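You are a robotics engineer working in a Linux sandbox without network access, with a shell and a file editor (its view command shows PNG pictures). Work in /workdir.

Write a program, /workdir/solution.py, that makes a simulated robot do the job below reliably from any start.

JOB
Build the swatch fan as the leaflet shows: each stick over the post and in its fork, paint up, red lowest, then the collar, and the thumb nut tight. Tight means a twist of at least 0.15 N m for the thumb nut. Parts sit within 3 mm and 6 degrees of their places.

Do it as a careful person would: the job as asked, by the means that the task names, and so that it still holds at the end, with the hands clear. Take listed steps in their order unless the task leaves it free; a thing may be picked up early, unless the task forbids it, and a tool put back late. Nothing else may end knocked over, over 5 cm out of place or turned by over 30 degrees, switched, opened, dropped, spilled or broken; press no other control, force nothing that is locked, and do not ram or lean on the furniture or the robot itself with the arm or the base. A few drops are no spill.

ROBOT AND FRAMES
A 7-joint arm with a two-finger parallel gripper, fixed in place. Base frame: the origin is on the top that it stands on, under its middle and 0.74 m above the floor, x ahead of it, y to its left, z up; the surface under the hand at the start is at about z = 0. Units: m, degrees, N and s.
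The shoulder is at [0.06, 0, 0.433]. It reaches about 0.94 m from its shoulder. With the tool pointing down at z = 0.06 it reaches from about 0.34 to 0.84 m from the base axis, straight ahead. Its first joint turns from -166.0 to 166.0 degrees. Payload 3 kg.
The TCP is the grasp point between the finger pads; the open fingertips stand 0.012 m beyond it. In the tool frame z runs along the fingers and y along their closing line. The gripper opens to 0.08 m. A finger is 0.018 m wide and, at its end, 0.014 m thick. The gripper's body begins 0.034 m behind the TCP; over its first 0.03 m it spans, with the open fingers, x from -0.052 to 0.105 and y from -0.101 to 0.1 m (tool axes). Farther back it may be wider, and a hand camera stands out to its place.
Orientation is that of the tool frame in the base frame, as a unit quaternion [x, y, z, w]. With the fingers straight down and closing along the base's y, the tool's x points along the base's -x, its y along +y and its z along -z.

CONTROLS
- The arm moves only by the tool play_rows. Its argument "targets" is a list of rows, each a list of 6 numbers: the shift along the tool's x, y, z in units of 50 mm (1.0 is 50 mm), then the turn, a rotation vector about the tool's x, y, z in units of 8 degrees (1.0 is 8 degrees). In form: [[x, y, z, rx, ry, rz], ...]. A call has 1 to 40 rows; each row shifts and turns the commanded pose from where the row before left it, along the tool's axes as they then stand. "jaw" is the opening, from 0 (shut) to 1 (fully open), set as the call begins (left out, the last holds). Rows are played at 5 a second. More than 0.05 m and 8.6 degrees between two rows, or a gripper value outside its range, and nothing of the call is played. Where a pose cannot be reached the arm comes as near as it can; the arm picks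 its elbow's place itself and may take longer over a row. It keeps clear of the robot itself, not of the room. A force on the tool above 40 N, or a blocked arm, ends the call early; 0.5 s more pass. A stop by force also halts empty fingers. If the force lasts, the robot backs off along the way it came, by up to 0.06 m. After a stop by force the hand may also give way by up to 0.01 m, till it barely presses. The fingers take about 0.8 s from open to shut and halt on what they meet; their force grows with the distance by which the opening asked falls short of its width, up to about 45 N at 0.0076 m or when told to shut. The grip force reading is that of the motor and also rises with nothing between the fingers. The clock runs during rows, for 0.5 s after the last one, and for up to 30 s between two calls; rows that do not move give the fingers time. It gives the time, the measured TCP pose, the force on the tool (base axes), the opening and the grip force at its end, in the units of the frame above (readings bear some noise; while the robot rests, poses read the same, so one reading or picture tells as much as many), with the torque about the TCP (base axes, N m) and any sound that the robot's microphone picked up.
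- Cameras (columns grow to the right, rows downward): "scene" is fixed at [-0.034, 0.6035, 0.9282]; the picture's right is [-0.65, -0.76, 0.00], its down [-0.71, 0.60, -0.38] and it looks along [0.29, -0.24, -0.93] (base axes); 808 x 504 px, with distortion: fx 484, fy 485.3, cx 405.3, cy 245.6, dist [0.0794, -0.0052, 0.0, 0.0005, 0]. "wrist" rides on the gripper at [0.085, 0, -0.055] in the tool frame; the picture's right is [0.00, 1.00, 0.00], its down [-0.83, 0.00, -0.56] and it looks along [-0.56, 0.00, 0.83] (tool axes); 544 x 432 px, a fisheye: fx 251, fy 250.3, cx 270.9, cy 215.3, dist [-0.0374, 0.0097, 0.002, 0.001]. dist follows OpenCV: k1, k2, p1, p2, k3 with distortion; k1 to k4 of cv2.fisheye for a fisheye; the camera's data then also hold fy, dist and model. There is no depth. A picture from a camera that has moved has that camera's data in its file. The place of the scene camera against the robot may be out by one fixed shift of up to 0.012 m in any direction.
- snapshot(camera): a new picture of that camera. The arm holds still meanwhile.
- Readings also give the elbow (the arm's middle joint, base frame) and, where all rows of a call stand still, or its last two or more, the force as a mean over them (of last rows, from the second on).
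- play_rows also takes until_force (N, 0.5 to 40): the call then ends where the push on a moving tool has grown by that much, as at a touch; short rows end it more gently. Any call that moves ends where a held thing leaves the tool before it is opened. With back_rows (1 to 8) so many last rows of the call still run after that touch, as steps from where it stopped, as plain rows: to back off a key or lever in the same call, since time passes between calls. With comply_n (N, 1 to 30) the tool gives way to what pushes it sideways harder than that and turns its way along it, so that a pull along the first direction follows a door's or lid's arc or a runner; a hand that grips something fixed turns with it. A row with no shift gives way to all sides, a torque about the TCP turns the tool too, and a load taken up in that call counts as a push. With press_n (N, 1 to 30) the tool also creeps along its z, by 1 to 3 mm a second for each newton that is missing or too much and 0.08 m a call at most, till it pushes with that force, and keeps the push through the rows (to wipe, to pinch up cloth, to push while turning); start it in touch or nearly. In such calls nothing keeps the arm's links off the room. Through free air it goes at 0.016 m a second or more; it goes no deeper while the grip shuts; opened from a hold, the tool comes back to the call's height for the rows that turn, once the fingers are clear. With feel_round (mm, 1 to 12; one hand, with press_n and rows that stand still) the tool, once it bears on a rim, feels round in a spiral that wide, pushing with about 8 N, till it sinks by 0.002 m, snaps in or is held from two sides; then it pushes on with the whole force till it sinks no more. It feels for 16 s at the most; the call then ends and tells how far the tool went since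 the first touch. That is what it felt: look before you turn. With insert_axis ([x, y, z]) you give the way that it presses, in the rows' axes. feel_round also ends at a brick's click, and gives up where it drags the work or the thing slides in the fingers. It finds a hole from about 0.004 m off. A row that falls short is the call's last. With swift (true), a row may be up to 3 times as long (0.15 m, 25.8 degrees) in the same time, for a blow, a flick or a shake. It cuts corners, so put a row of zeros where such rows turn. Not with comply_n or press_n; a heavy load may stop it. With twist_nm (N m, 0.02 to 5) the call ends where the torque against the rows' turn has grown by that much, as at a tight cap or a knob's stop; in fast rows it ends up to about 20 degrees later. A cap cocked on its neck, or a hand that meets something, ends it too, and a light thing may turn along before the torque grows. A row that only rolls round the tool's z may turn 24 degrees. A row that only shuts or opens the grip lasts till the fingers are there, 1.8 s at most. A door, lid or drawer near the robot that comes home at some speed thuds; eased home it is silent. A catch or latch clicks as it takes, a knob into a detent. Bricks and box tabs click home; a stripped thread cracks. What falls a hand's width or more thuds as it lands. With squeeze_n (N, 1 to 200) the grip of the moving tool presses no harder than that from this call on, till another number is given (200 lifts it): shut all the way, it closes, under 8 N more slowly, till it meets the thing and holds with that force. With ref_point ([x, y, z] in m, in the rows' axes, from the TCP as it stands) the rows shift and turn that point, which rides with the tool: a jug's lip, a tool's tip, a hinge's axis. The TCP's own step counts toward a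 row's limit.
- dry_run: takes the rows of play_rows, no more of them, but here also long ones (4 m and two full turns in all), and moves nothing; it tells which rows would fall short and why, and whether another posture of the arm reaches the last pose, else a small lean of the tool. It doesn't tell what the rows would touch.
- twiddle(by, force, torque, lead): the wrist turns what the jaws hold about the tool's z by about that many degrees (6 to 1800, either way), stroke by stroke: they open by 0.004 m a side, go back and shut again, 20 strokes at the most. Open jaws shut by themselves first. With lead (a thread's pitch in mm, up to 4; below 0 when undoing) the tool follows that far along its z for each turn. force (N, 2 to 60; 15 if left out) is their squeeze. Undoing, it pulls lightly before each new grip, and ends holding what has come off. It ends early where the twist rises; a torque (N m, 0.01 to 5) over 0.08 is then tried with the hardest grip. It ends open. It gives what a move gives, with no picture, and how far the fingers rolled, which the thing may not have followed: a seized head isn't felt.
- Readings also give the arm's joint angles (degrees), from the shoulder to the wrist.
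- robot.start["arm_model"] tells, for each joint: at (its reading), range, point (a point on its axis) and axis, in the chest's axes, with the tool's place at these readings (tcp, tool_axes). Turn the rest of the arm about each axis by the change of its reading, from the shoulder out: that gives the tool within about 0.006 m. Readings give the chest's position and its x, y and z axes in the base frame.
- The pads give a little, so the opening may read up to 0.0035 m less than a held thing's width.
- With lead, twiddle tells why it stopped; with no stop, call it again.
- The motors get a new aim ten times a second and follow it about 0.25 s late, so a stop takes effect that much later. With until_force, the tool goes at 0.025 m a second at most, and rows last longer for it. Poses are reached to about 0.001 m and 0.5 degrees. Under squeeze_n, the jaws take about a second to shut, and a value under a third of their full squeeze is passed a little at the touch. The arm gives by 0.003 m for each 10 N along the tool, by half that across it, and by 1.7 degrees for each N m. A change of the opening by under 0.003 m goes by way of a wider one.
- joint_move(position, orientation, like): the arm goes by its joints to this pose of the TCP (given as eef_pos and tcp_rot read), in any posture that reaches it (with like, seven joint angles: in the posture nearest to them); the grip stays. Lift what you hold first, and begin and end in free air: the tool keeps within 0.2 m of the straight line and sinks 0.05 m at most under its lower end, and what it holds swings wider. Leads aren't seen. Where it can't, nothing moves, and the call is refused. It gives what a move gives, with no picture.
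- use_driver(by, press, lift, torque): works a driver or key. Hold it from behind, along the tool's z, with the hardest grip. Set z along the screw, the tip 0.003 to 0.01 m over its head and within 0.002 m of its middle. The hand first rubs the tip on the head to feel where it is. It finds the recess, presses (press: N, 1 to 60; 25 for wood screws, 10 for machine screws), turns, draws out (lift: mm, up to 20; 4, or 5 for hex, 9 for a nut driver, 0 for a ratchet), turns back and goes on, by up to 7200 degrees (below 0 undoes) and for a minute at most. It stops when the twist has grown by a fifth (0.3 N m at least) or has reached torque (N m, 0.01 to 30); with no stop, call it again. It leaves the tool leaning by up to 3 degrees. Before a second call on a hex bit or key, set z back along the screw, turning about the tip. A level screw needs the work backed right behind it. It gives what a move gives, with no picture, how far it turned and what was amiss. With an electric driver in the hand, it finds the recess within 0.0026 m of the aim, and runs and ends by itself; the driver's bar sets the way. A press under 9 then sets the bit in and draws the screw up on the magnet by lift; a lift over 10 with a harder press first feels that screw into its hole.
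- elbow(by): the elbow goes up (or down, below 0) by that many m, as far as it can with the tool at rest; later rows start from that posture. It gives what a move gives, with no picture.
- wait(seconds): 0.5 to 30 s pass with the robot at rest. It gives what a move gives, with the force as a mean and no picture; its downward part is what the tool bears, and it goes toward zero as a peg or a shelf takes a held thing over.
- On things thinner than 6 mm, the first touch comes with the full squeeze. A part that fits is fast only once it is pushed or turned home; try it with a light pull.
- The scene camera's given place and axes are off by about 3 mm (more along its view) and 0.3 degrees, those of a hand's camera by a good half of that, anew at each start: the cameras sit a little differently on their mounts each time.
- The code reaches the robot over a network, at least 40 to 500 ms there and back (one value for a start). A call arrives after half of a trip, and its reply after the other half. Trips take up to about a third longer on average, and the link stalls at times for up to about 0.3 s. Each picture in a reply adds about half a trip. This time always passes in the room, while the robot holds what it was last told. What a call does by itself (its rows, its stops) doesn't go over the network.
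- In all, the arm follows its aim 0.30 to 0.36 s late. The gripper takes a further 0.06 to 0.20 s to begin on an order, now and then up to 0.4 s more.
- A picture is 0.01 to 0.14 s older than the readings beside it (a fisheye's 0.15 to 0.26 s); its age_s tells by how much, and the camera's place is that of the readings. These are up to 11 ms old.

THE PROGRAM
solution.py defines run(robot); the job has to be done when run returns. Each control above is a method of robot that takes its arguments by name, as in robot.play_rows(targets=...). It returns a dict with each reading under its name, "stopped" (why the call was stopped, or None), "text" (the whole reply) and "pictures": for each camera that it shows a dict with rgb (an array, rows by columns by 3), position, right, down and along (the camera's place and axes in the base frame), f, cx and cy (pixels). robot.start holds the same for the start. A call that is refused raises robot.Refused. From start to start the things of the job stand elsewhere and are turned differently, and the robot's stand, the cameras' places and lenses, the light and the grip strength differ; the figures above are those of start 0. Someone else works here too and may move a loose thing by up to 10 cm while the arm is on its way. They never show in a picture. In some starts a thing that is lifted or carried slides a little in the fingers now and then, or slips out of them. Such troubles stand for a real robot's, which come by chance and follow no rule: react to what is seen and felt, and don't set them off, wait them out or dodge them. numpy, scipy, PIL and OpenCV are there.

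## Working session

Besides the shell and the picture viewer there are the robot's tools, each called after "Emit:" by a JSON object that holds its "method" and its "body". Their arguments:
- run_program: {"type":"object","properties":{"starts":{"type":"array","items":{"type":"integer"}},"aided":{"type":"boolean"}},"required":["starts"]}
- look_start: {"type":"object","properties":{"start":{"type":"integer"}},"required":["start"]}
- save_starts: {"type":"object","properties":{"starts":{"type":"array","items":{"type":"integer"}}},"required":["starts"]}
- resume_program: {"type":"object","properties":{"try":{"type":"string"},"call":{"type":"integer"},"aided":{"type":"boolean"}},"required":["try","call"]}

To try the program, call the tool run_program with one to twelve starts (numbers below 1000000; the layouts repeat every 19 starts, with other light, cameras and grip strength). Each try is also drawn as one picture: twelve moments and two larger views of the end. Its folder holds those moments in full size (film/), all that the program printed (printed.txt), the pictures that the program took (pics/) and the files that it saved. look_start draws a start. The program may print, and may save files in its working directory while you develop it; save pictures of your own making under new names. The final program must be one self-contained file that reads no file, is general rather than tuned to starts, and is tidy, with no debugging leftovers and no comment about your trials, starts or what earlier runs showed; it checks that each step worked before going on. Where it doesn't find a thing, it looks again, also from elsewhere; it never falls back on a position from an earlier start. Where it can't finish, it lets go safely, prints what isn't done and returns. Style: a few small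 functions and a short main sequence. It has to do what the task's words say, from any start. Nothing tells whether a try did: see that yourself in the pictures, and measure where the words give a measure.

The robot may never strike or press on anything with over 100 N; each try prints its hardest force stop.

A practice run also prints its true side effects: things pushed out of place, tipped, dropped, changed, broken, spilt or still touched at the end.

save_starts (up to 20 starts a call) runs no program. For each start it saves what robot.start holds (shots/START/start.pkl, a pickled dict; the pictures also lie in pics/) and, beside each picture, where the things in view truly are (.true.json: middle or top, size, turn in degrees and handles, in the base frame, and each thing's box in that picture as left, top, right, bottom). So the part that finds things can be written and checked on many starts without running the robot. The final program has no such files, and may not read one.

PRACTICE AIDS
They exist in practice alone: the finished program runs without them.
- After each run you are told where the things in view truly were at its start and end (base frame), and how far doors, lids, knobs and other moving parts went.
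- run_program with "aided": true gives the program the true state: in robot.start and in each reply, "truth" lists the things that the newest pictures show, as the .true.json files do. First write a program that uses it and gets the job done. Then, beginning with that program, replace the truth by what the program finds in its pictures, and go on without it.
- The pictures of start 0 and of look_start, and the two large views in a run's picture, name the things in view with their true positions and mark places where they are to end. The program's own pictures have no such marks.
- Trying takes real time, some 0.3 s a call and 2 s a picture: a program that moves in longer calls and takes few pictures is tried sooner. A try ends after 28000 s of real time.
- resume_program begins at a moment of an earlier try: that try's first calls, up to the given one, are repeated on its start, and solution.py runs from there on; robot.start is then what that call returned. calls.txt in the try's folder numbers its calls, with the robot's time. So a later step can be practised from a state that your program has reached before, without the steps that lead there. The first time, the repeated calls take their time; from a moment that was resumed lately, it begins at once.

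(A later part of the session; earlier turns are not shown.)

```bash
cd /workdir && ls && cat base.py && cat geo.py && cat aided1.py
```

```text
aided1.py
base.py
cal0.py
cal1.py
geo.py
m8.npy
ml.py
mont.py
pics
runs
shots
solution.py
start0
v
import pickle
import numpy as np, cv2
from scipy.spatial.transform import Rotation as Rot
np.set_printoptions(suppress=True,linewidth=200)
def down(yaw):
    a=np.radians(yaw); x=np.array([np.cos(a),np.sin(a),0]); z=np.array([0,0,-1.])
    return np.column_stack([x,np.cross(z,x),z])
class Arm:
    def __init__(s,robot):
        s.r=robot; s.take(robot.start); s.log=[]; s.sync()
    def sync(s): s.cp,s.cR=s.p.copy(),s.R.copy()
    def take(s,rep):
        s.rep=rep; s.p=np.array(rep['eef_pos']); s.R=Rot.from_quat(rep['tcp_rot']).as_matrix(); return rep
    def rows(s,p,R,step=0.04,turn=8):
        p0=s.cp; R0=s.cR
        rv=Rot.from_matrix(R0.T@R).as_rotvec(); d=np.array(p)-p0
        n=max(1,int(np.ceil(max(np.linalg.norm(d)/step,np.degrees(np.linalg.norm(rv))/turn))))
        out=[]
        for i in range(n):
            Ri=R0@Rot.from_rotvec(rv*i/n).as_matrix()
            out.append(list(Ri.T@d/n/0.05)+list(np.degrees(rv)/n/8))
        return [[float(v) for v in r] for r in out]
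    def go(s,p,R=None,step=0.04,hold=0,tag='',**kw):
        R=s.cR if R is None else R; p=np.array(p,float)
        rows=s.rows(p,R,step)+[[0]*6]*hold
        for i in range(0,len(rows),40):
            rep=s.take(s.r.play_rows(targets=rows[i:i+40],**kw))
            if rep['stopped']: break
        s.cp,s.cR=p.copy(),R
        if rep['stopped']: s.cp[2]=s.p[2]
        print(tag or 'go',np.round(s.p*1000,1),'err',np.round((s.p-p)*1000,1),np.round(np.degrees(Rot.from_matrix(R.T@s.R).as_rotvec()),2),rep.get('mean force',rep['contact_force']),rep['width'],(rep['stopped'] or '')[:60],rep['time'])
        return rep
    def snap(s,tag='',cam='wrist',name=None):
        rep=s.r.snapshot(camera=cam); s.log.append((tag,rep['pictures'][cam],{k:v for k,v in s.rep.items() if k!='pictures'},rep.get('truth')))
        for t in rep.get('truth',[]):
            if name and t['name'].startswith(name): print('   TRUE',tag,t['name'],t['centre'],t['yaw'],t['tilt'],t['foot_top_z'])
        return rep
    def save(s):
        pickle.dump(s.log,open('log.pkl','wb'))
import json,glob,cv2,numpy as np
from scipy.spatial.transform import Rotation as Rot
def load(run,i,cam='wrist'):
    run=sorted(glob.glob(f'/workdir/runs/{run}*'))[0]
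    d=json.load(open(f'{run}/pics/{i:03d}_{cam}.json')); d={k:(np.array(v) if isinstance(v,list) else v) for k,v in d.items()}
    d['rgb']=cv2.imread(f'{run}/pics/{i:03d}_{cam}.png')[:,:,::-1].copy(); return d
def proj(c,P):
    P=np.asarray(P,float); q=(P-c['position'])@np.array([c['right'],c['down'],c['along']]).T
    k=c['dist']
    if c['model']=='fisheye':
        r=np.hypot(q[...,0],q[...,1])+1e-12; th=np.arctan2(r,q[...,2]); t2=th*th
        s=th*(1+t2*(k[0]+t2*(k[1]+t2*(k[2]+t2*k[3]))))/r; x=q[...,0]*s;y=q[...,1]*s
    else:
        a=q[...,0]/q[...,2];b=q[...,1]/q[...,2];r2=a*a+b*b;g=1+r2*(k[0]+r2*(k[1]+r2*k[4]))
        x=a*g+2*k[2]*a*b+k[3]*(r2+2*a*a);y=b*g+k[2]*(r2+2*b*b)+2*k[3]*a*b
    return np.stack([c['f']*x+c['cx'],c['fy']*y+c['cy']],-1)
def ray(c,uv):
    K=np.array([[c['f'],0,c['cx']],[0,c['fy'],c['cy']],[0,0,1]]);uv=np.array(uv,float).reshape(-1,1,2)
    n=(cv2.fisheye.undistortPoints(uv,K,c['dist']) if c['model']=='fisheye' else cv2.undistortPoints(uv,K,c['dist'])).reshape(-1,2)
    d=n[:,:1]*c['right']+n[:,1:]*c['down']+c['along']; return d/np.linalg.norm(d,axis=1,keepdims=True)
def plane(c,o,ex,ey,w,h,res,gamma=1):
    """image centred on o, ex to right, ey up"""
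    X,Y=np.meshgrid((np.arange(w)-w/2)*res,-(np.arange(h)-h/2)*res)
    uv=proj(c,np.array(o)+X[...,None]*np.array(ex)+Y[...,None]*np.array(ey)).astype(np.float32)
    im=cv2.remap(c['rgb'],uv[...,0],uv[...,1],cv2.INTER_CUBIC)[:,:,::-1]
    return np.ascontiguousarray((255*(im/255.)**gamma).astype(np.uint8))
def grid(im,res,step=0.005,major=2):
    h,w=im.shape[:2]; ov=im.copy()
    for k in range(-100,100):
        d=int(round(k*step/res)); col=(0,0,255) if k==0 else (0,255,0) if k%major==0 else (255,160,0)
        cv2.line(ov,(w//2+d,0),(w//2+d,h),col,1);cv2.line(ov,(0,h//2+d),(w,h//2+d),col,1)
    return cv2.addWeighted(ov,0.35,im,0.65,0)
import pickle
import numpy as np, cv2
from scipy.spatial.transform import Rotation as Rot
np.set_printoptions(suppress=True,linewidth=200)
def down(yaw):
    a=np.radians(yaw); x=np.array([np.cos(a),np.sin(a),0]); z=np.array([0,0,-1.])
    return np.column_stack([x,np.cross(z,x),z])
class Arm:
    def __init__(s,robot):
        s.r=robot; s.take(robot.start); s.log=[]; s.sync()
    def sync(s): s.cp,s.cR=s.p.copy(),s.R.copy()
    def take(s,rep):
        s.rep=rep; s.p=np.array(rep['eef_pos']); s.R=Rot.from_quat(rep['tcp_rot']).as_matrix(); return rep
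    def rows(s,p,R,step=0.04,turn=8):
        p0=s.cp; R0=s.cR
        rv=Rot.from_matrix(R0.T@R).as_rotvec(); d=np.array(p)-p0
        n=max(1,int(np.ceil(max(np.linalg.norm(d)/step,np.degrees(np.linalg.norm(rv))/turn))))
        out=[]
        for i in range(n):
            Ri=R0@Rot.from_rotvec(rv*i/n).as_matrix()
            out.append(list(Ri.T@d/n/0.05)+list(np.degrees(rv)/n/8))
        return [[float(v) for v in r] for r in out]
    def go(s,p,R=None,step=0.04,hold=0,tag='',**kw):
        R=s.cR if R is None else R; p=np.array(p,float)
        rows=s.rows(p,R,step)+[[0]*6]*hold
        for i in range(0,len(rows),40):
            rep=s.take(s.r.play_rows(targets=rows[i:i+40],**kw))
            if rep['stopped']: break
        s.cp,s.cR=p.copy(),R
        if rep['stopped']: s.cp[2]=s.p[2]
        if np.linalg.norm(s.cp-s.p)>0.005: raise RuntimeError(rep['text'])
        print(tag or 'go',np.round(s.p*1000,1),'err',np.round((s.p-p)*1000,1),np.round(np.degrees(Rot.from_matrix(R.T@s.R).as_rotvec()),2),rep.get('mean force',rep['contact_force']),rep['width'],(rep['stopped'] or '')[:60],rep['time'])
        return rep
    def snap(s,tag='',cam='wrist',name=None):
        rep=s.r.snapshot(camera=cam); s.log.append((tag,rep['pictures'][cam],{k:v for k,v in s.rep.items() if k!='pictures'},rep.get('truth')))
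        for t in rep.get('truth',[]):
            if name and 'yaw' in t and t['name'].startswith(name): print('   TRUE',tag,t['name'],t['centre'],t['yaw'],t['tilt'],t['foot_top_z'])
        return rep
    def save(s):
        pickle.dump(s.log,open('log.pkl','wb'))
def run(robot):
    a=Arm(robot)
    try: job(robot,a)
    finally: a.save()
def job(robot,a):
    T={t['name']:t for t in robot.snapshot(camera='scene')['truth']}; T['swatch stand']={'centre':[.36,.49,0],'yaw':-90}
    for n,y in zip('green teal blue purple pink'.split(),(.783,.197,.645,.737,.289)): T[n+' swatch stick']={'centre':[.326,y,0]}
    T['gold collar']={'centre':[.191,.594,0]};T['thumb nut']={'centre':[.208,.421,0]}
    c=np.array(T['swatch stand']['centre']); yaw=T['swatch stand']['yaw']; c[2]=0
    B=Rot.from_euler('z',yaw,degrees=True).as_matrix()
    W=lambda u,v,z: c+B@np.array([u,v-0.04,z])
    R0=down(yaw-90); Z=np.array([0,0,1.])
    S=0.040
    for k,n in enumerate('red orange yellow green teal blue purple pink'.split()):
        if k<7: continue
        print('==',n)
        p=np.array(T[n+' swatch stick']['centre']); p[2]=0; g=p+R0[:,0]*(0.061-S)
        if n=='green':
            RL=Rot.from_euler('x',18,degrees=True).as_matrix()@R0; t=g+Z*0.0192-RL[:,2]*0.009
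            a.go(t-RL[:,2]*0.08,RL,jaw=0.27)
            a.go(t-RL[:,2]*0.02,RL,hold=2); a.snap('leanpre',name=n)
            a.go(t,RL,step=0.004,until_force=4,tag='lean')
            a.go(a.cp,jaw=0,hold=2,tag='shut'); a.snap('leanshut',name=n)
            a.go(t+Z*0.015,step=0.005,hold=2,tag='up'); a.snap('leanup',name=n)
            sh=np.array([0,-0.092,0])
            a.go(t+Z*0.015+sh,step=0.02,hold=2); a.snap('leanover',name=n)
            a.go(t-Z*0.002+sh,step=0.002,until_force=3,tag='set'); a.snap('leanset',name=n)
            a.go(a.cp,jaw=0.27,hold=2)
            a.go(t+sh-RL[:,2]*0.05,hold=2); a.snap('leanleft',name=n)
            p=p+sh;g=g+sh
        a.go(g+Z*0.10,R0,jaw=0.35)
        a.go(g+Z*0.05,R0,hold=2); a.snap('pre '+n)
        a.go(g+Z*0.026,R0,step=0.006)
        a.go(a.cp,R0,jaw=0,hold=2,tag='shut'); depth=0.018-a.p[2]; sx=R0[:,0]@(p+R0[:,0]*0.061-a.p)
        a.go(g+Z*0.10,R0,step=0.015,hold=2); a.snap('held '+n,name=n)
        R=down(yaw-90+70-20*k); q=W(0,0,0)-R[:,0]*sx
        a.go(q+Z*0.10,R)
        a.go(q+Z*(0.071-depth),R,step=0.008,hold=2); a.snap('over '+n,name=n)
        r=a.go(q+Z*(0.060-depth),R,step=0.001,until_force=3,tag='ins'); a.snap('ins '+n,name=n)
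        if r['stopped']:
            r=a.take(robot.play_rows(targets=[[0]*6]*5,press_n=3,feel_round=2)); print(r['text']); a.sync(); a.snap('felt '+n,name=n)
        r=a.go(q+Z*(0.036+k*0.0024-depth),R,step=0.002,until_force=5,tag='down')
        a.go(a.cp,hold=3); a.snap('down '+n,name=n)
        a.go(a.cp,jaw=0.25,hold=2)
        a.go(q+Z*0.10,R,step=0.015,hold=2); a.snap('left '+n,name=n)
    for n,zg in (('gold collar',0.0195),('thumb nut',0.022)):
        print('==',n)
        g=np.array(T[n]['centre']); g[2]=0
        for i in range(2):
            a.go(g+Z*0.10-R0[:,0]*0.05*(1-i),R0,jaw=0.6,hold=2); g=np.array([t for t in a.snap('pre '+n,name=n)['truth'] if t['name']==n][0]['centre']); g[2]=0
        a.go(g+Z*0.06,R0,hold=2); a.snap('pre '+n)
        a.go(g+Z*zg,R0,step=0.006)
        a.go(a.cp,R0,jaw=0,hold=2,tag='shut'); depth=0.006-a.p[2]; sx=R0[:,0]@(g-a.p)
        a.go(g+Z*0.10,R0,step=0.015,hold=2); a.snap('held '+n,name=n)
        q=W(0,0,0)-R0[:,0]*sx
        a.go(q+Z*0.10)
        a.go(q+Z*(0.071-depth),step=0.008,hold=2); a.snap('over '+n,name=n)
        r=a.go(q+Z*(0.050-depth),step=0.001,until_force=4,tag='ins'); a.snap('ins '+n,name=n)
        r=a.take(robot.play_rows(targets=[[0]*6]*5,press_n=5,feel_round=2)); print(r['text']); a.sync(); a.snap('felt '+n,name=n)
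        if n=='thumb nut':
            for i in range(3):
                r=a.take(robot.twiddle(by=1800,force=15,torque=0.25,lead=1.0)); print(r['text']); a.sync(); a.snap('tw',name=n)
                if r['stopped']: break
        a.go(a.cp,jaw=0.5,hold=2)
        a.go(q+Z*0.12,step=0.015,hold=2); a.snap('left '+n,name=n)
```

```bash
cd /workdir && cat cal0.py && cat cal1.py && cat ml.py && cat mont.py && cat solution.py && ls runs && cat shots/0/*.true.json | head -c 3000; ls shots/0 shots/0/pics
```

```text
from geo import *
from scipy.optimize import least_squares
from scipy.ndimage import map_coordinates, gaussian_filter1d
import pickle
def corr(c,m):
    c=dict(c);A=np.array([c['right'],c['down'],c['along']]).T
    c['position']=c['position']+A@m[:3]*1e-3;A=A@Rot.from_rotvec(np.radians(m[3:6])).as_matrix()
    c['right'],c['down'],c['along']=A.T
    if len(m)>6: c['f']=c['f']*(1+m[6]/100);c['fy']=c['fy']*(1+m[6]/100);c['cx']=c['cx']+m[7];c['cy']=c['cy']+m[8]
    return c
def edges(c,ch,P,N,k=3):
    uv=proj(c,P);T=np.cross([0,0,1],N);t=proj(c,P+T*1e-4)-uv;n=np.stack([t[:,1],-t[:,0]],1);n/=np.linalg.norm(n,axis=1,keepdims=True)
    n*=np.sign(((proj(c,P+N*1e-4)-uv)*n).sum(1))[:,None]
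    s=np.arange(-k-1,k+1.01,.1);q=uv[:,None]+s[None,:,None]*n[:,None]
    pr=map_coordinates(ch,[q[...,1],q[...,0]],order=3);g=-gaussian_filter1d(pr,6,axis=1,order=1)*10
    j=g[:,10:-10].argmax(1)+10;st=g[np.arange(len(j)),j]
    ok=(j>10)&(j<len(s)-11)&(np.hypot(uv[:,0]-271,uv[:,1]-215)<255)&(uv[:,1]>5)&(uv[:,1]<275)
    return uv+s[j,None]*n,n,st*ok
if __name__=='__main__':
  ids=[2,14,16,19,21,23,26,28,34,36,40,48,10,12]
  C={i:load('002',i) for i in ids}
  ys=[.243,.691,.335,.783,.197,.645,.737,.289]
  x=np.zeros(9+8); x[9:]=[0,0,30,70,4.5,3.3,0,0]
  def model(x):
    out=[]
    a=np.radians(np.arange(0,360,30));cn=np.stack([np.cos(a),np.sin(a),0*a],1)
    for y in ys:
        o=np.array([.265+x[9]*1e-3,y,.021+x[10]*1e-3])
        out.append(('lum',o+cn*x[14]*1e-3,-cn))
        P=[];N=[]
        for s in np.linspace(33,67,6):
            for g in(1,-1):P.append([s,g*x[13],0]);N.append([0,g,0])
        for t in(-2,0,2):
            P+=[[x[11],t,0],[x[12],t,0]];N+=[[-1,0,0],[1,0,0]]
        out.append(('min',o+np.array(P)*1e-3,np.array(N,float)))
    return out
  for it in range(4):
    obs=[]
    for i,c in C.items():
        f=c['rgb'].astype(float);ch={'lum':f.mean(2),'min':-f.min(2)};cc=corr(c,x[:9])
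        for j,(k,P,N) in enumerate(model(x)):
            if np.linalg.norm(P[0]-c['position'])>.25 or (c['position'][2]-.02)/np.linalg.norm(P[0]-c['position'])<.55: continue
            e,n,st=edges(cc,ch[k],P,N,[6,3,2,2][it]);ok=st>6
            if ok.any():obs.append((i,j,ok,e[ok],n[ok],k))
    def res(x):
        M=model(x);cc={i:corr(c,x[:9]) for i,c in C.items()}
        return np.concatenate([((proj(cc[i],M[j][1][ok])-e)*n).sum(1)+x[15+(k=='min')] for i,j,ok,e,n,k in obs]+[[x[10]*100]])
    r=least_squares(res,x,loss='soft_l1',f_scale=.3);x=r.x;print(x.round(2),len(r.fun),np.median(abs(r.fun)))
  print(np.sqrt(np.diag(np.linalg.inv(r.jac.T@r.jac))).round(2)*.2)
  np.save('m8.npy',x[:9])
from geo import *
from cal0 import corr
import pickle,sys
from scipy.optimize import least_squares
from scipy.ndimage import map_coordinates, gaussian_filter1d
np.set_printoptions(suppress=True,linewidth=200)
log=pickle.load(open('runs/004_start8/log.pkl','rb'))
G=float(sys.argv[1]); FREE=int(sys.argv[2])
C=[l[1] for l in log[:6]]+[log[6][1],log[12][1],log[18][1]]
def edges(c,ch,P,N,k=3):
    uv=proj(c,P);T=np.cross([0,0,1],N);t=proj(c,P+T*1e-4)-uv;n=np.stack([t[:,1],-t[:,0]],1);n/=np.linalg.norm(n,axis=1,keepdims=True)
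    n*=np.sign(((proj(c,P+N*1e-4)-uv)*n).sum(1))[:,None]
    s=np.arange(-k-3,k+3.01,.05);q=uv[:,None]+s[None,:,None]*n[:,None]
    pr=map_coordinates(ch,[q[...,1],q[...,0]],order=3);g=-gaussian_filter1d(pr,16,axis=1,order=1)*20
    j=g[:,60:-60].argmax(1)+60;st=g[np.arange(len(j)),j]
    ok=(j>60)&(j<len(s)-61)&(np.hypot(uv[:,0]-271,uv[:,1]-215)<255)&(uv[:,1]>5)&(uv[:,1]<275)
    return uv+s[j,None]*n,n,st*ok
names='mx my mz rx ry rz f cx cy sx sy syaw top hw hd pv pu br bb b1 hx hz hr l0 l1 lw rr sw'.split()
x=np.array([0]*9+[0,0,0,24,105,65,-40,0,11,0,0,0,20.4,3.3,30,70,4.5,9,6.]);x0=x.copy()
sig=np.array([3,3,3,1,1,1]+([1,3,3] if FREE else [1e-3]*3)+[1,.01,1,3,.01,.01,3,.01,2,.01,1,3,.01,1,1,1,1,1,1.])
def model(x,i):
    d=dict(zip(names,x));out=[];eye=C[i]['position']
    R=Rot.from_euler('z',-90+d['syaw'],degrees=True).as_matrix();o=np.array([360+d['sx'],490+d['sy'],0])
    P=[];N=[]
    for g in(1,-1):
        for u in np.arange(-98,99,4):P.append([u,g*d['hd'],d['top']]);N.append([0,g,0])
        for v in np.arange(-58,59,4):P.append([g*d['hw'],v,d['top']]);N.append([g,0,0])
    P=(np.array(P)@R.T+o)/1e3;N=np.array(N)@R.T
    out.append(('lum',P,N,((eye-P)*N).sum(1)<0,d['b1']))
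    a=np.radians(np.arange(0,360,10));cn=np.stack([np.cos(a),np.sin(a),0*a],1)
    P=(o+R@[d['pu'],d['pv'],36]+cn*d['br'])/1e3;side=((eye-np.array([.32,.49,0])-cn*.011)*cn).sum(1)>0;P[side,2]=d['top']/1e3
    out.append(('gold',P,cn,np.ones(36,bool),d['bb']))
    ys=[.243,.691,.335,.783,.197,.645,.737,.289][max(0,i-6):]
    for y in ys:
        o=np.array([265+d['hx'],y*1e3,d['hz']])/1e3;c2=cn[::2]
        P=o+c2*d['hr']/1e3;out.append(('lum',P,-c2,((eye-P)*-c2).sum(1)<0.01,d['b1']))
        P=o+c2*d['rr']/1e3;out.append(('lum',P,c2,(((eye-P)*c2).sum(1)<0.0)&(c2[:,0]<.6),d['b1']))
        P=[];N=[]
        for s in np.linspace(33,67,6):
            for g in(1,-1):P.append([s,g*d['lw'],0]);N.append([0,g,0])
        for t in(-2,0,2):P+=[[d['l0'],t,0],[d['l1'],t,0]];N+=[[-1,0,0],[1,0,0]]
        out.append(('min',o+np.array(P)*1e-3,np.array(N,float),np.arange(18)>=12,-d['b1']))
        P=o+np.array([[s,g*d['sw'],0] for s in(12,18,24,76,82,88,94) for g in(1,-1)])/1e3;N=np.array([[0,g,0.] for s in range(7) for g in(1,-1)])
        out.append(('lum',P,N,((eye-P)*N).sum(1)<0.0,d['b1']))
    return out
for it in range(4):
    obs=[]
    for i,c in enumerate(C):
        f=255*(c['rgb']/255.)**G;ch={'lum':f.mean(2),'min':-f.min(2),'gold':200*(f[...,0]-f[...,2])/(f[...,0]+f[...,2]+5)};cc=corr(c,x[:9]);ob=[]
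        for j,(k,P,N,vis,b) in enumerate(model(x,i)):
            e,n,st=edges(cc,ch[k],P,N,[7,3,2,2][it]);ok=(st>4)&vis&(np.linalg.norm(P-c['position'],axis=1)<(.3 if j<2 else .17))
            if ok.any():ob.append((j,ok,e[ok],n[ok]))
        obs.append(ob)
    def res(x,split=False):
        r=[]
        for i,ob in enumerate(obs):
            M=model(x,i);cc=corr(C[i],x[:9]);r.append(np.concatenate([[0]]+[((proj(cc,M[j][1][ok])-e)*n).sum(1)+M[j][4] for j,ok,e,n in ob]))
        return r if split else np.concatenate(r+[(x-x0)/sig*.03]*100)
    r=least_squares(res,x,loss='cauchy',f_scale=.4,x_scale=np.minimum(sig,1));x=r.x
print(' '.join(f'{n}={v:.2f}' for n,v in zip(names,x)));print([(len(q),round(float(np.median(abs(q))),2)) for q in res(x,True)])
import sys,cv2,numpy as np,glob,pickle
# ml.py run scale ncols idx...
run,sc,nc=sys.argv[1],float(sys.argv[2]),int(sys.argv[3])
log=pickle.load(open(sorted(glob.glob(f'runs/{run}*'))[0]+'/log.pkl','rb'))
if len(sys.argv)==4: print([(i,l[0]) for i,l in enumerate(log)]); sys.exit()
ims=[]
for i in sys.argv[4:]:
    l=log[int(i)]; im=l[1]['rgb'][:,:,::-1]
    if l[1]['model']=='fisheye': im=im[::-1,::-1]
    im=cv2.resize(im,(int(544*sc),int(432*sc)),interpolation=cv2.INTER_CUBIC if sc>1 else cv2.INTER_AREA)
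    cv2.putText(im,i+' '+l[0],(5,20),0,0.6,(0,255,255),2); ims.append(im)
while len(ims)%nc: ims.append(ims[0]*0)
cv2.imwrite(f'v/a.png',np.vstack([np.hstack(ims[i:i+nc]) for i in range(0,len(ims),nc)]))
import sys,cv2,numpy as np,glob
# mont.py run out scale ncols ids...
run,out,sc,nc=sys.argv[1],sys.argv[2],float(sys.argv[3]),int(sys.argv[4])
run=sorted(glob.glob(f'runs/{run}*'))[0]
ims=[]
for i in sys.argv[5:]:
    f=glob.glob(f'{run}/pics/{int(i):03d}_*.png')[-1]
    im=cv2.imread(f)
    if 'wrist' in f: im=im[::-1,::-1]
    im=cv2.resize(im,(int(544*sc),int(432*sc)),interpolation=cv2.INTER_CUBIC if sc>1 else cv2.INTER_AREA)
    cv2.putText(im,i,(5,20),0,0.7,(0,255,255),2)
    ims.append(im)
while len(ims)%nc: ims.append(ims[0]*0)
cv2.imwrite(f'v/{out}.png',np.vstack([np.hstack(ims[i:i+nc]) for i in range(0,len(ims),nc)]))
import pickle
import numpy as np, cv2
from scipy.spatial.transform import Rotation as Rot
np.set_printoptions(suppress=True,linewidth=200)
def down(yaw):
    a=np.radians(yaw); x=np.array([np.cos(a),np.sin(a),0]); z=np.array([0,0,-1.])
    return np.column_stack([x,np.cross(z,x),z])
class Arm:
    def __init__(s,robot):
        s.r=robot; s.take(robot.start); s.log=[]; s.sync()
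    def sync(s): s.cp,s.cR=s.p.copy(),s.R.copy()
    def take(s,rep):
        s.rep=rep; s.p=np.array(rep['eef_pos']); s.R=Rot.from_quat(rep['tcp_rot']).as_matrix(); return rep
    def rows(s,p,R,step=0.04,turn=8):
        p0=s.cp; R0=s.cR
        rv=Rot.from_matrix(R0.T@R).as_rotvec(); d=np.array(p)-p0
        n=max(1,int(np.ceil(max(np.linalg.norm(d)/step,np.degrees(np.linalg.norm(rv))/turn))))
        out=[]
        for i in range(n):
            Ri=R0@Rot.from_rotvec(rv*i/n).as_matrix()
            out.append(list(Ri.T@d/n/0.05)+list(np.degrees(rv)/n/8))
        return [[float(v) for v in r] for r in out]
    def go(s,p,R=None,step=0.04,hold=0,tag='',**kw):
        R=s.cR if R is None else R; p=np.array(p,float)
        rows=s.rows(p,R,step)+[[0]*6]*hold
        for i in range(0,len(rows),40):
            rep=s.take(s.r.play_rows(targets=rows[i:i+40],**kw))
            if rep['stopped']: break
        s.cp,s.cR=p.copy(),R
        if rep['stopped']: s.cp[2]=s.p[2]
        print(tag or 'go',np.round(s.p*1000,1),'err',np.round((s.p-p)*1000,1),np.round(np.degrees(Rot.from_matrix(R.T@s.R).as_rotvec()),2),rep.get('mean force',rep['contact_force']),rep['width'],(rep['stopped'] or '')[:60],rep['time'])
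        return rep
    def snap(s,tag='',cam='wrist',name=None):
        rep=s.r.snapshot(camera=cam); s.log.append((tag,rep['pictures'][cam],{k:v for k,v in s.rep.items() if k!='pictures'},rep.get('truth')))
        for t in rep.get('truth',[]):
            if name and t['name'].startswith(name): print('   TRUE',tag,t['name'],t['centre'],t['yaw'],t['tilt'],t['foot_top_z'])
        return rep
    def save(s):
        pickle.dump(s.log,open('log.pkl','wb'))
def run(robot):
    a=Arm(robot)
    T={t['name']:t for t in robot.start['truth']}
    yaw=T['red swatch stick']['yaw']
    B=Rot.from_euler('z',yaw,degrees=True).as_matrix()
    c=np.array(T['red swatch stick']['centre'])-B@[.247,0.006,0.021]
    W=lambda u,v,z: c+B@np.array([u,v,z])
    R0=down(yaw-90)
    a.go([a.p[0],a.p[1],0.35])
    a.go(W(0,-0.02,0.35),R0,hold=2); a.snap('over')
    for d,r,z in ((0,0.06,0.2),(70,0.08,0.12),(35,0.1,0.16),(0,0.08,0.10),(-35,0.1,0.16),(-70,0.08,0.12),(-70,0.04,0.09),(0,0.04,0.09),(70,0.04,0.09),(0,0.08,0.10)):
        R=down(yaw-90+d); a.go(W(0,0,z)-R[:,0]*r,R,hold=2); a.snap('cal')
    for i in range(8):
        a.go(a.cp+B[:,0]*0.0003,hold=2); a.snap('step')
    for u in (-.2,.2):
        a.go(W(u,0.04,.12),R0,hold=2); a.snap('sticks')
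        a.go(W(u,0.04,.06),R0,hold=2); a.snap('sticks')
        a.go(W(u,0.04,.12),R0)
    a.save()
002_start8
003_start8
004_start8
005_start8
006_start8
007_start19
008_start10
008_start3
008_start8
shots/0:
pics
start.pkl

shots/0/pics:
000_scene.json
000_scene.png
000_scene.true.json
000_wrist.json
000_wrist.png
000_wrist.true.jsoncat: 'shots/0/*.true.json': No such file or directory
```

```bash
cd /workdir && python3 ml.py 008_start8 1 1; python3 ml.py 008_start8 1 3 0 1 2 4 7 8 19 20 22; cat shots/0/pics/000_scene.true.json | head -c 1500
```

```text
[(0, 'over'), (1, 'cal'), (2, 'cal'), (3, 'cal'), (4, 'cal'), (5, 'cal'), (6, 'cal'), (7, 'cal'), (8, 'cal'), (9, 'cal'), (10, 'cal'), (11, 'step'), (12, 'step'), (13, 'step'), (14, 'step'), (15, 'step'), (16, 'step'), (17, 'step'), (18, 'step'), (19, 'sticks'), (20, 'sticks'), (21, 'sticks'), (22, 'sticks')]
{"time_s": 0.0, "things": [{"name": "red swatch stick", "centre": [0.276, 0.193, 0.021], "size": [0.018, 0.14, 0.005], "yaw": -90.0, "tilt": 0, "foot_top_z": [0.018, 0.023], "box": [429, 168, 476, 215]}, {"name": "orange swatch stick", "centre": [0.276, 0.641, 0.021], "size": [0.018, 0.14, 0.005], "yaw": -90.0, "tilt": 0, "foot_top_z": [0.018, 0.023], "box": [254, 300, 302, 359]}, {"name": "yellow swatch stick", "centre": [0.276, 0.285, 0.021], "size": [0.018, 0.14, 0.005], "yaw": -90.0, "tilt": 0, "foot_top_z": [0.018, 0.023], "box": [396, 193, 443, 242]}, {"name": "green swatch stick", "centre": [0.276, 0.733, 0.021], "size": [0.018, 0.14, 0.005], "yaw": -90.0, "tilt": 0, "foot_top_z": [0.018, 0.023], "box": [212, 332, 260, 394]}, {"name": "teal swatch stick", "centre": [0.276, 0.147, 0.021], "size": [0.018, 0.14, 0.005], "yaw": -90.0, "tilt": 0, "foot_top_z": [0.018, 0.023], "box": [444, 157, 492, 202]}, {"name":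 "blue swatch stick", "centre": [0.276, 0.595, 0.021], "size": [0.018, 0.14, 0.005], "yaw": -90.0, "tilt": 0, "foot_top_z": [0.018, 0.023], "box": [274, 285, 322, 342]}, {"name": "purple swatch stick", "centre": [0.276, 0.687, 0.021], "size": [0.018, 0.14, 0.005], "yaw": -90.0, "tilt": 0, "foot_top_z": [0.018, 0.023], "box": [233, 315, 282, 376]}, {"name": "pink swatch stick", "centre": [0.276, 0.239, 0.021], "size": [0.018, 0.14, 0.005], "yaw": -90.0, "tilt": 0, "foot_top_z": [0.018, 0.023], "box": [413, 180, 460, 229]}, {"name": "gold collar", "centre": [0.142, 0
```

View /workdir/v/a.png

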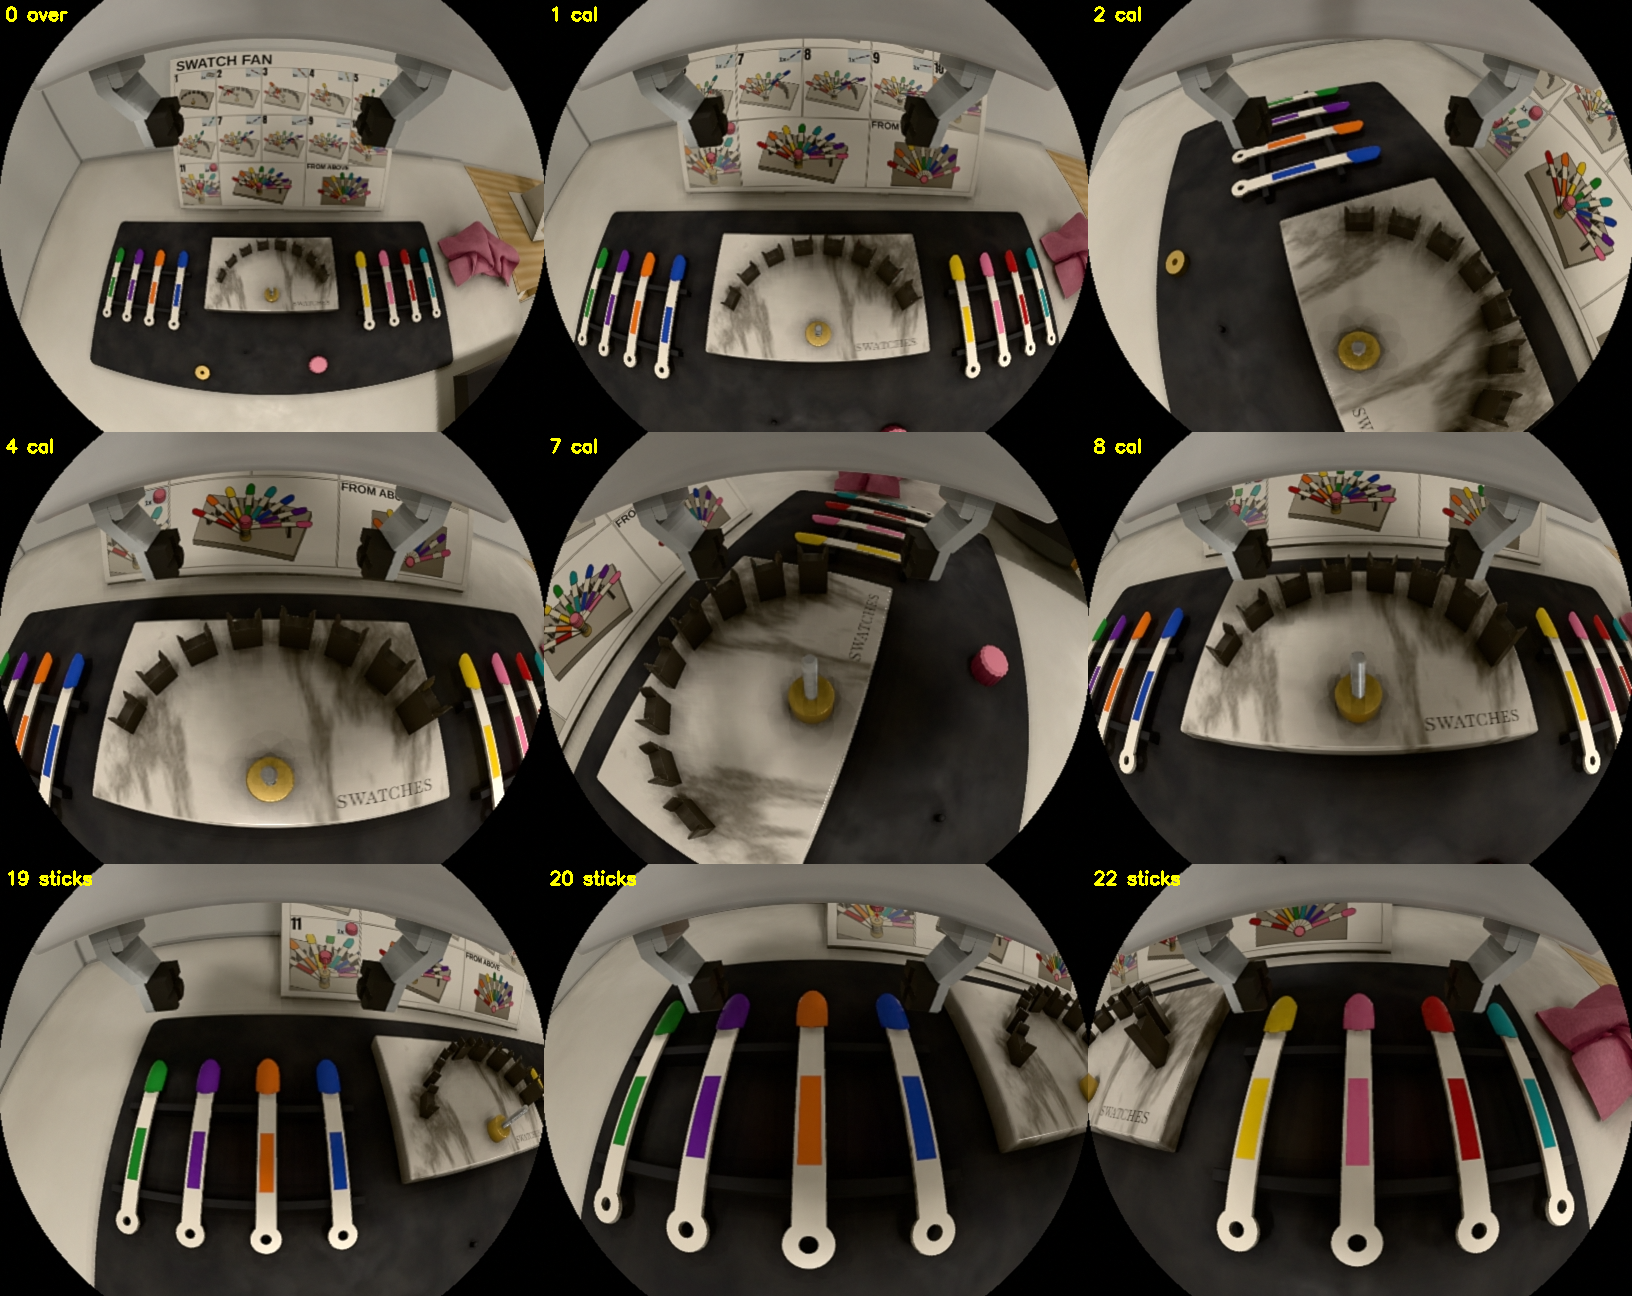

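View /workdir/start0/pics/000_scene.png

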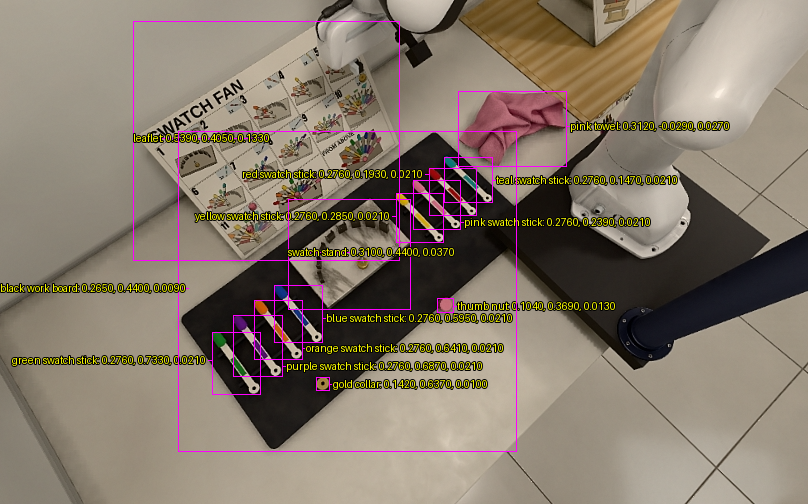

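```bash
cd /workdir && python3 ml.py 004 1 1; python3 ml.py 005 1 1;python3 ml.py 006 1 1; python3 ml.py 004 1 3 6 7 8 9 10 11 13 14 23; cp v/a.png v/a1.png; python3 ml.py 006 1 3 1 2 5 8 9 10 13 17 18;  cp v/a.png v/a2.png
```

```text
[(0, 'over'), (1, 'cal'), (2, 'cal'), (3, 'cal'), (4, 'cal'), (5, 'cal'), (6, 'pre red'), (7, 'held red'), (8, 'over red'), (9, 'ins red'), (10, 'down red'), (11, 'left red'), (12, 'pre orange'), (13, 'held orange'), (14, 'over orange'), (15, 'ins orange'), (16, 'down orange'), (17, 'left orange'), (18, 'pre yellow'), (19, 'held yellow'), (20, 'over yellow'), (21, 'ins yellow'), (22, 'down yellow'), (23, 'left yellow'), (24, 'pre green'), (25, 'held green'), (26, 'over green'), (27, 'ins green'), (28, 'down green'), (29, 'left green'), (30, 'pre teal'), (31, 'held teal'), (32, 'over teal'), (33, 'ins teal'), (34, 'down teal'), (35, 'left teal'), (36, 'pre blue'), (37, 'held blue'), (38, 'over blue'), (39, 'ins blue'), (40, 'down blue'), (41, 'left blue'), (42, 'pre purple'), (43, 'held purple'), (44, 'over purple'), (45, 'ins purple'), (46, 'down purple'), (47, 'left purple'), (48, 'pre pink'), (49, 'held pink')]
[(0, 'leanpre'), (1, 'leanshut'), (2, 'leanup'), (3, 'leanover'), (4, 'leanset'), (5, 'leanleft'), (6, 'pre green'), (7, 'held green'), (8, 'over green'), (9, 'ins green'), (10, 'felt green'), (11, 'down green'), (12, 'left green'), (13, 'pre teal'), (14, 'held teal'), (15, 'over teal'), (16, 'ins teal'), (17, 'down teal'), (18, 'left teal'), (19, 'pre blue'), (20, 'held blue'), (21, 'over blue'), (22, 'ins blue'), (23, 'down blue'), (24, 'left blue'), (25, 'pre purple'), (26, 'held purple'), (27, 'over purple'), (28, 'ins purple'), (29, 'down purple'), (30, 'left purple'), (31, 'pre pink'), (32, 'held pink'), (33, 'over pink'),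 (34, 'ins pink'), (35, 'down pink'), (36, 'left pink'), (37, 'pre gold collar'), (38, 'pre gold collar'), (39, 'held gold collar'), (40, 'over gold collar'), (41, 'ins gold collar'), (42, 'felt gold collar'), (43, 'left gold collar'), (44, 'pre thumb nut'), (45, 'pre thumb nut'), (46, 'held thumb nut'), (47, 'over thumb nut'), (48, 'ins thumb nut'), (49, 'felt thumb nut'), (50, 'tw'), (51, 'left thumb nut')]
[(0, 'pre pink'), (1, 'held pink'), (2, 'over pink'), (3, 'ins pink'), (4, 'down pink'), (5, 'left pink'), (6, 'pre gold collar'), (7, 'pre gold collar'), (8, 'pre gold collar'), (9, 'held gold collar'), (10, 'over gold collar'), (11, 'ins gold collar'), (12, 'felt gold collar'), (13, 'left gold collar'), (14, 'pre thumb nut'), (15, 'pre thumb nut'), (16, 'pre thumb nut'), (17, 'held thumb nut'), (18, 'over thumb nut'), (19, 'ins thumb nut'), (20, 'felt thumb nut'), (21, 'tw'), (22, 'tw'), (23, 'left thumb nut')]
```

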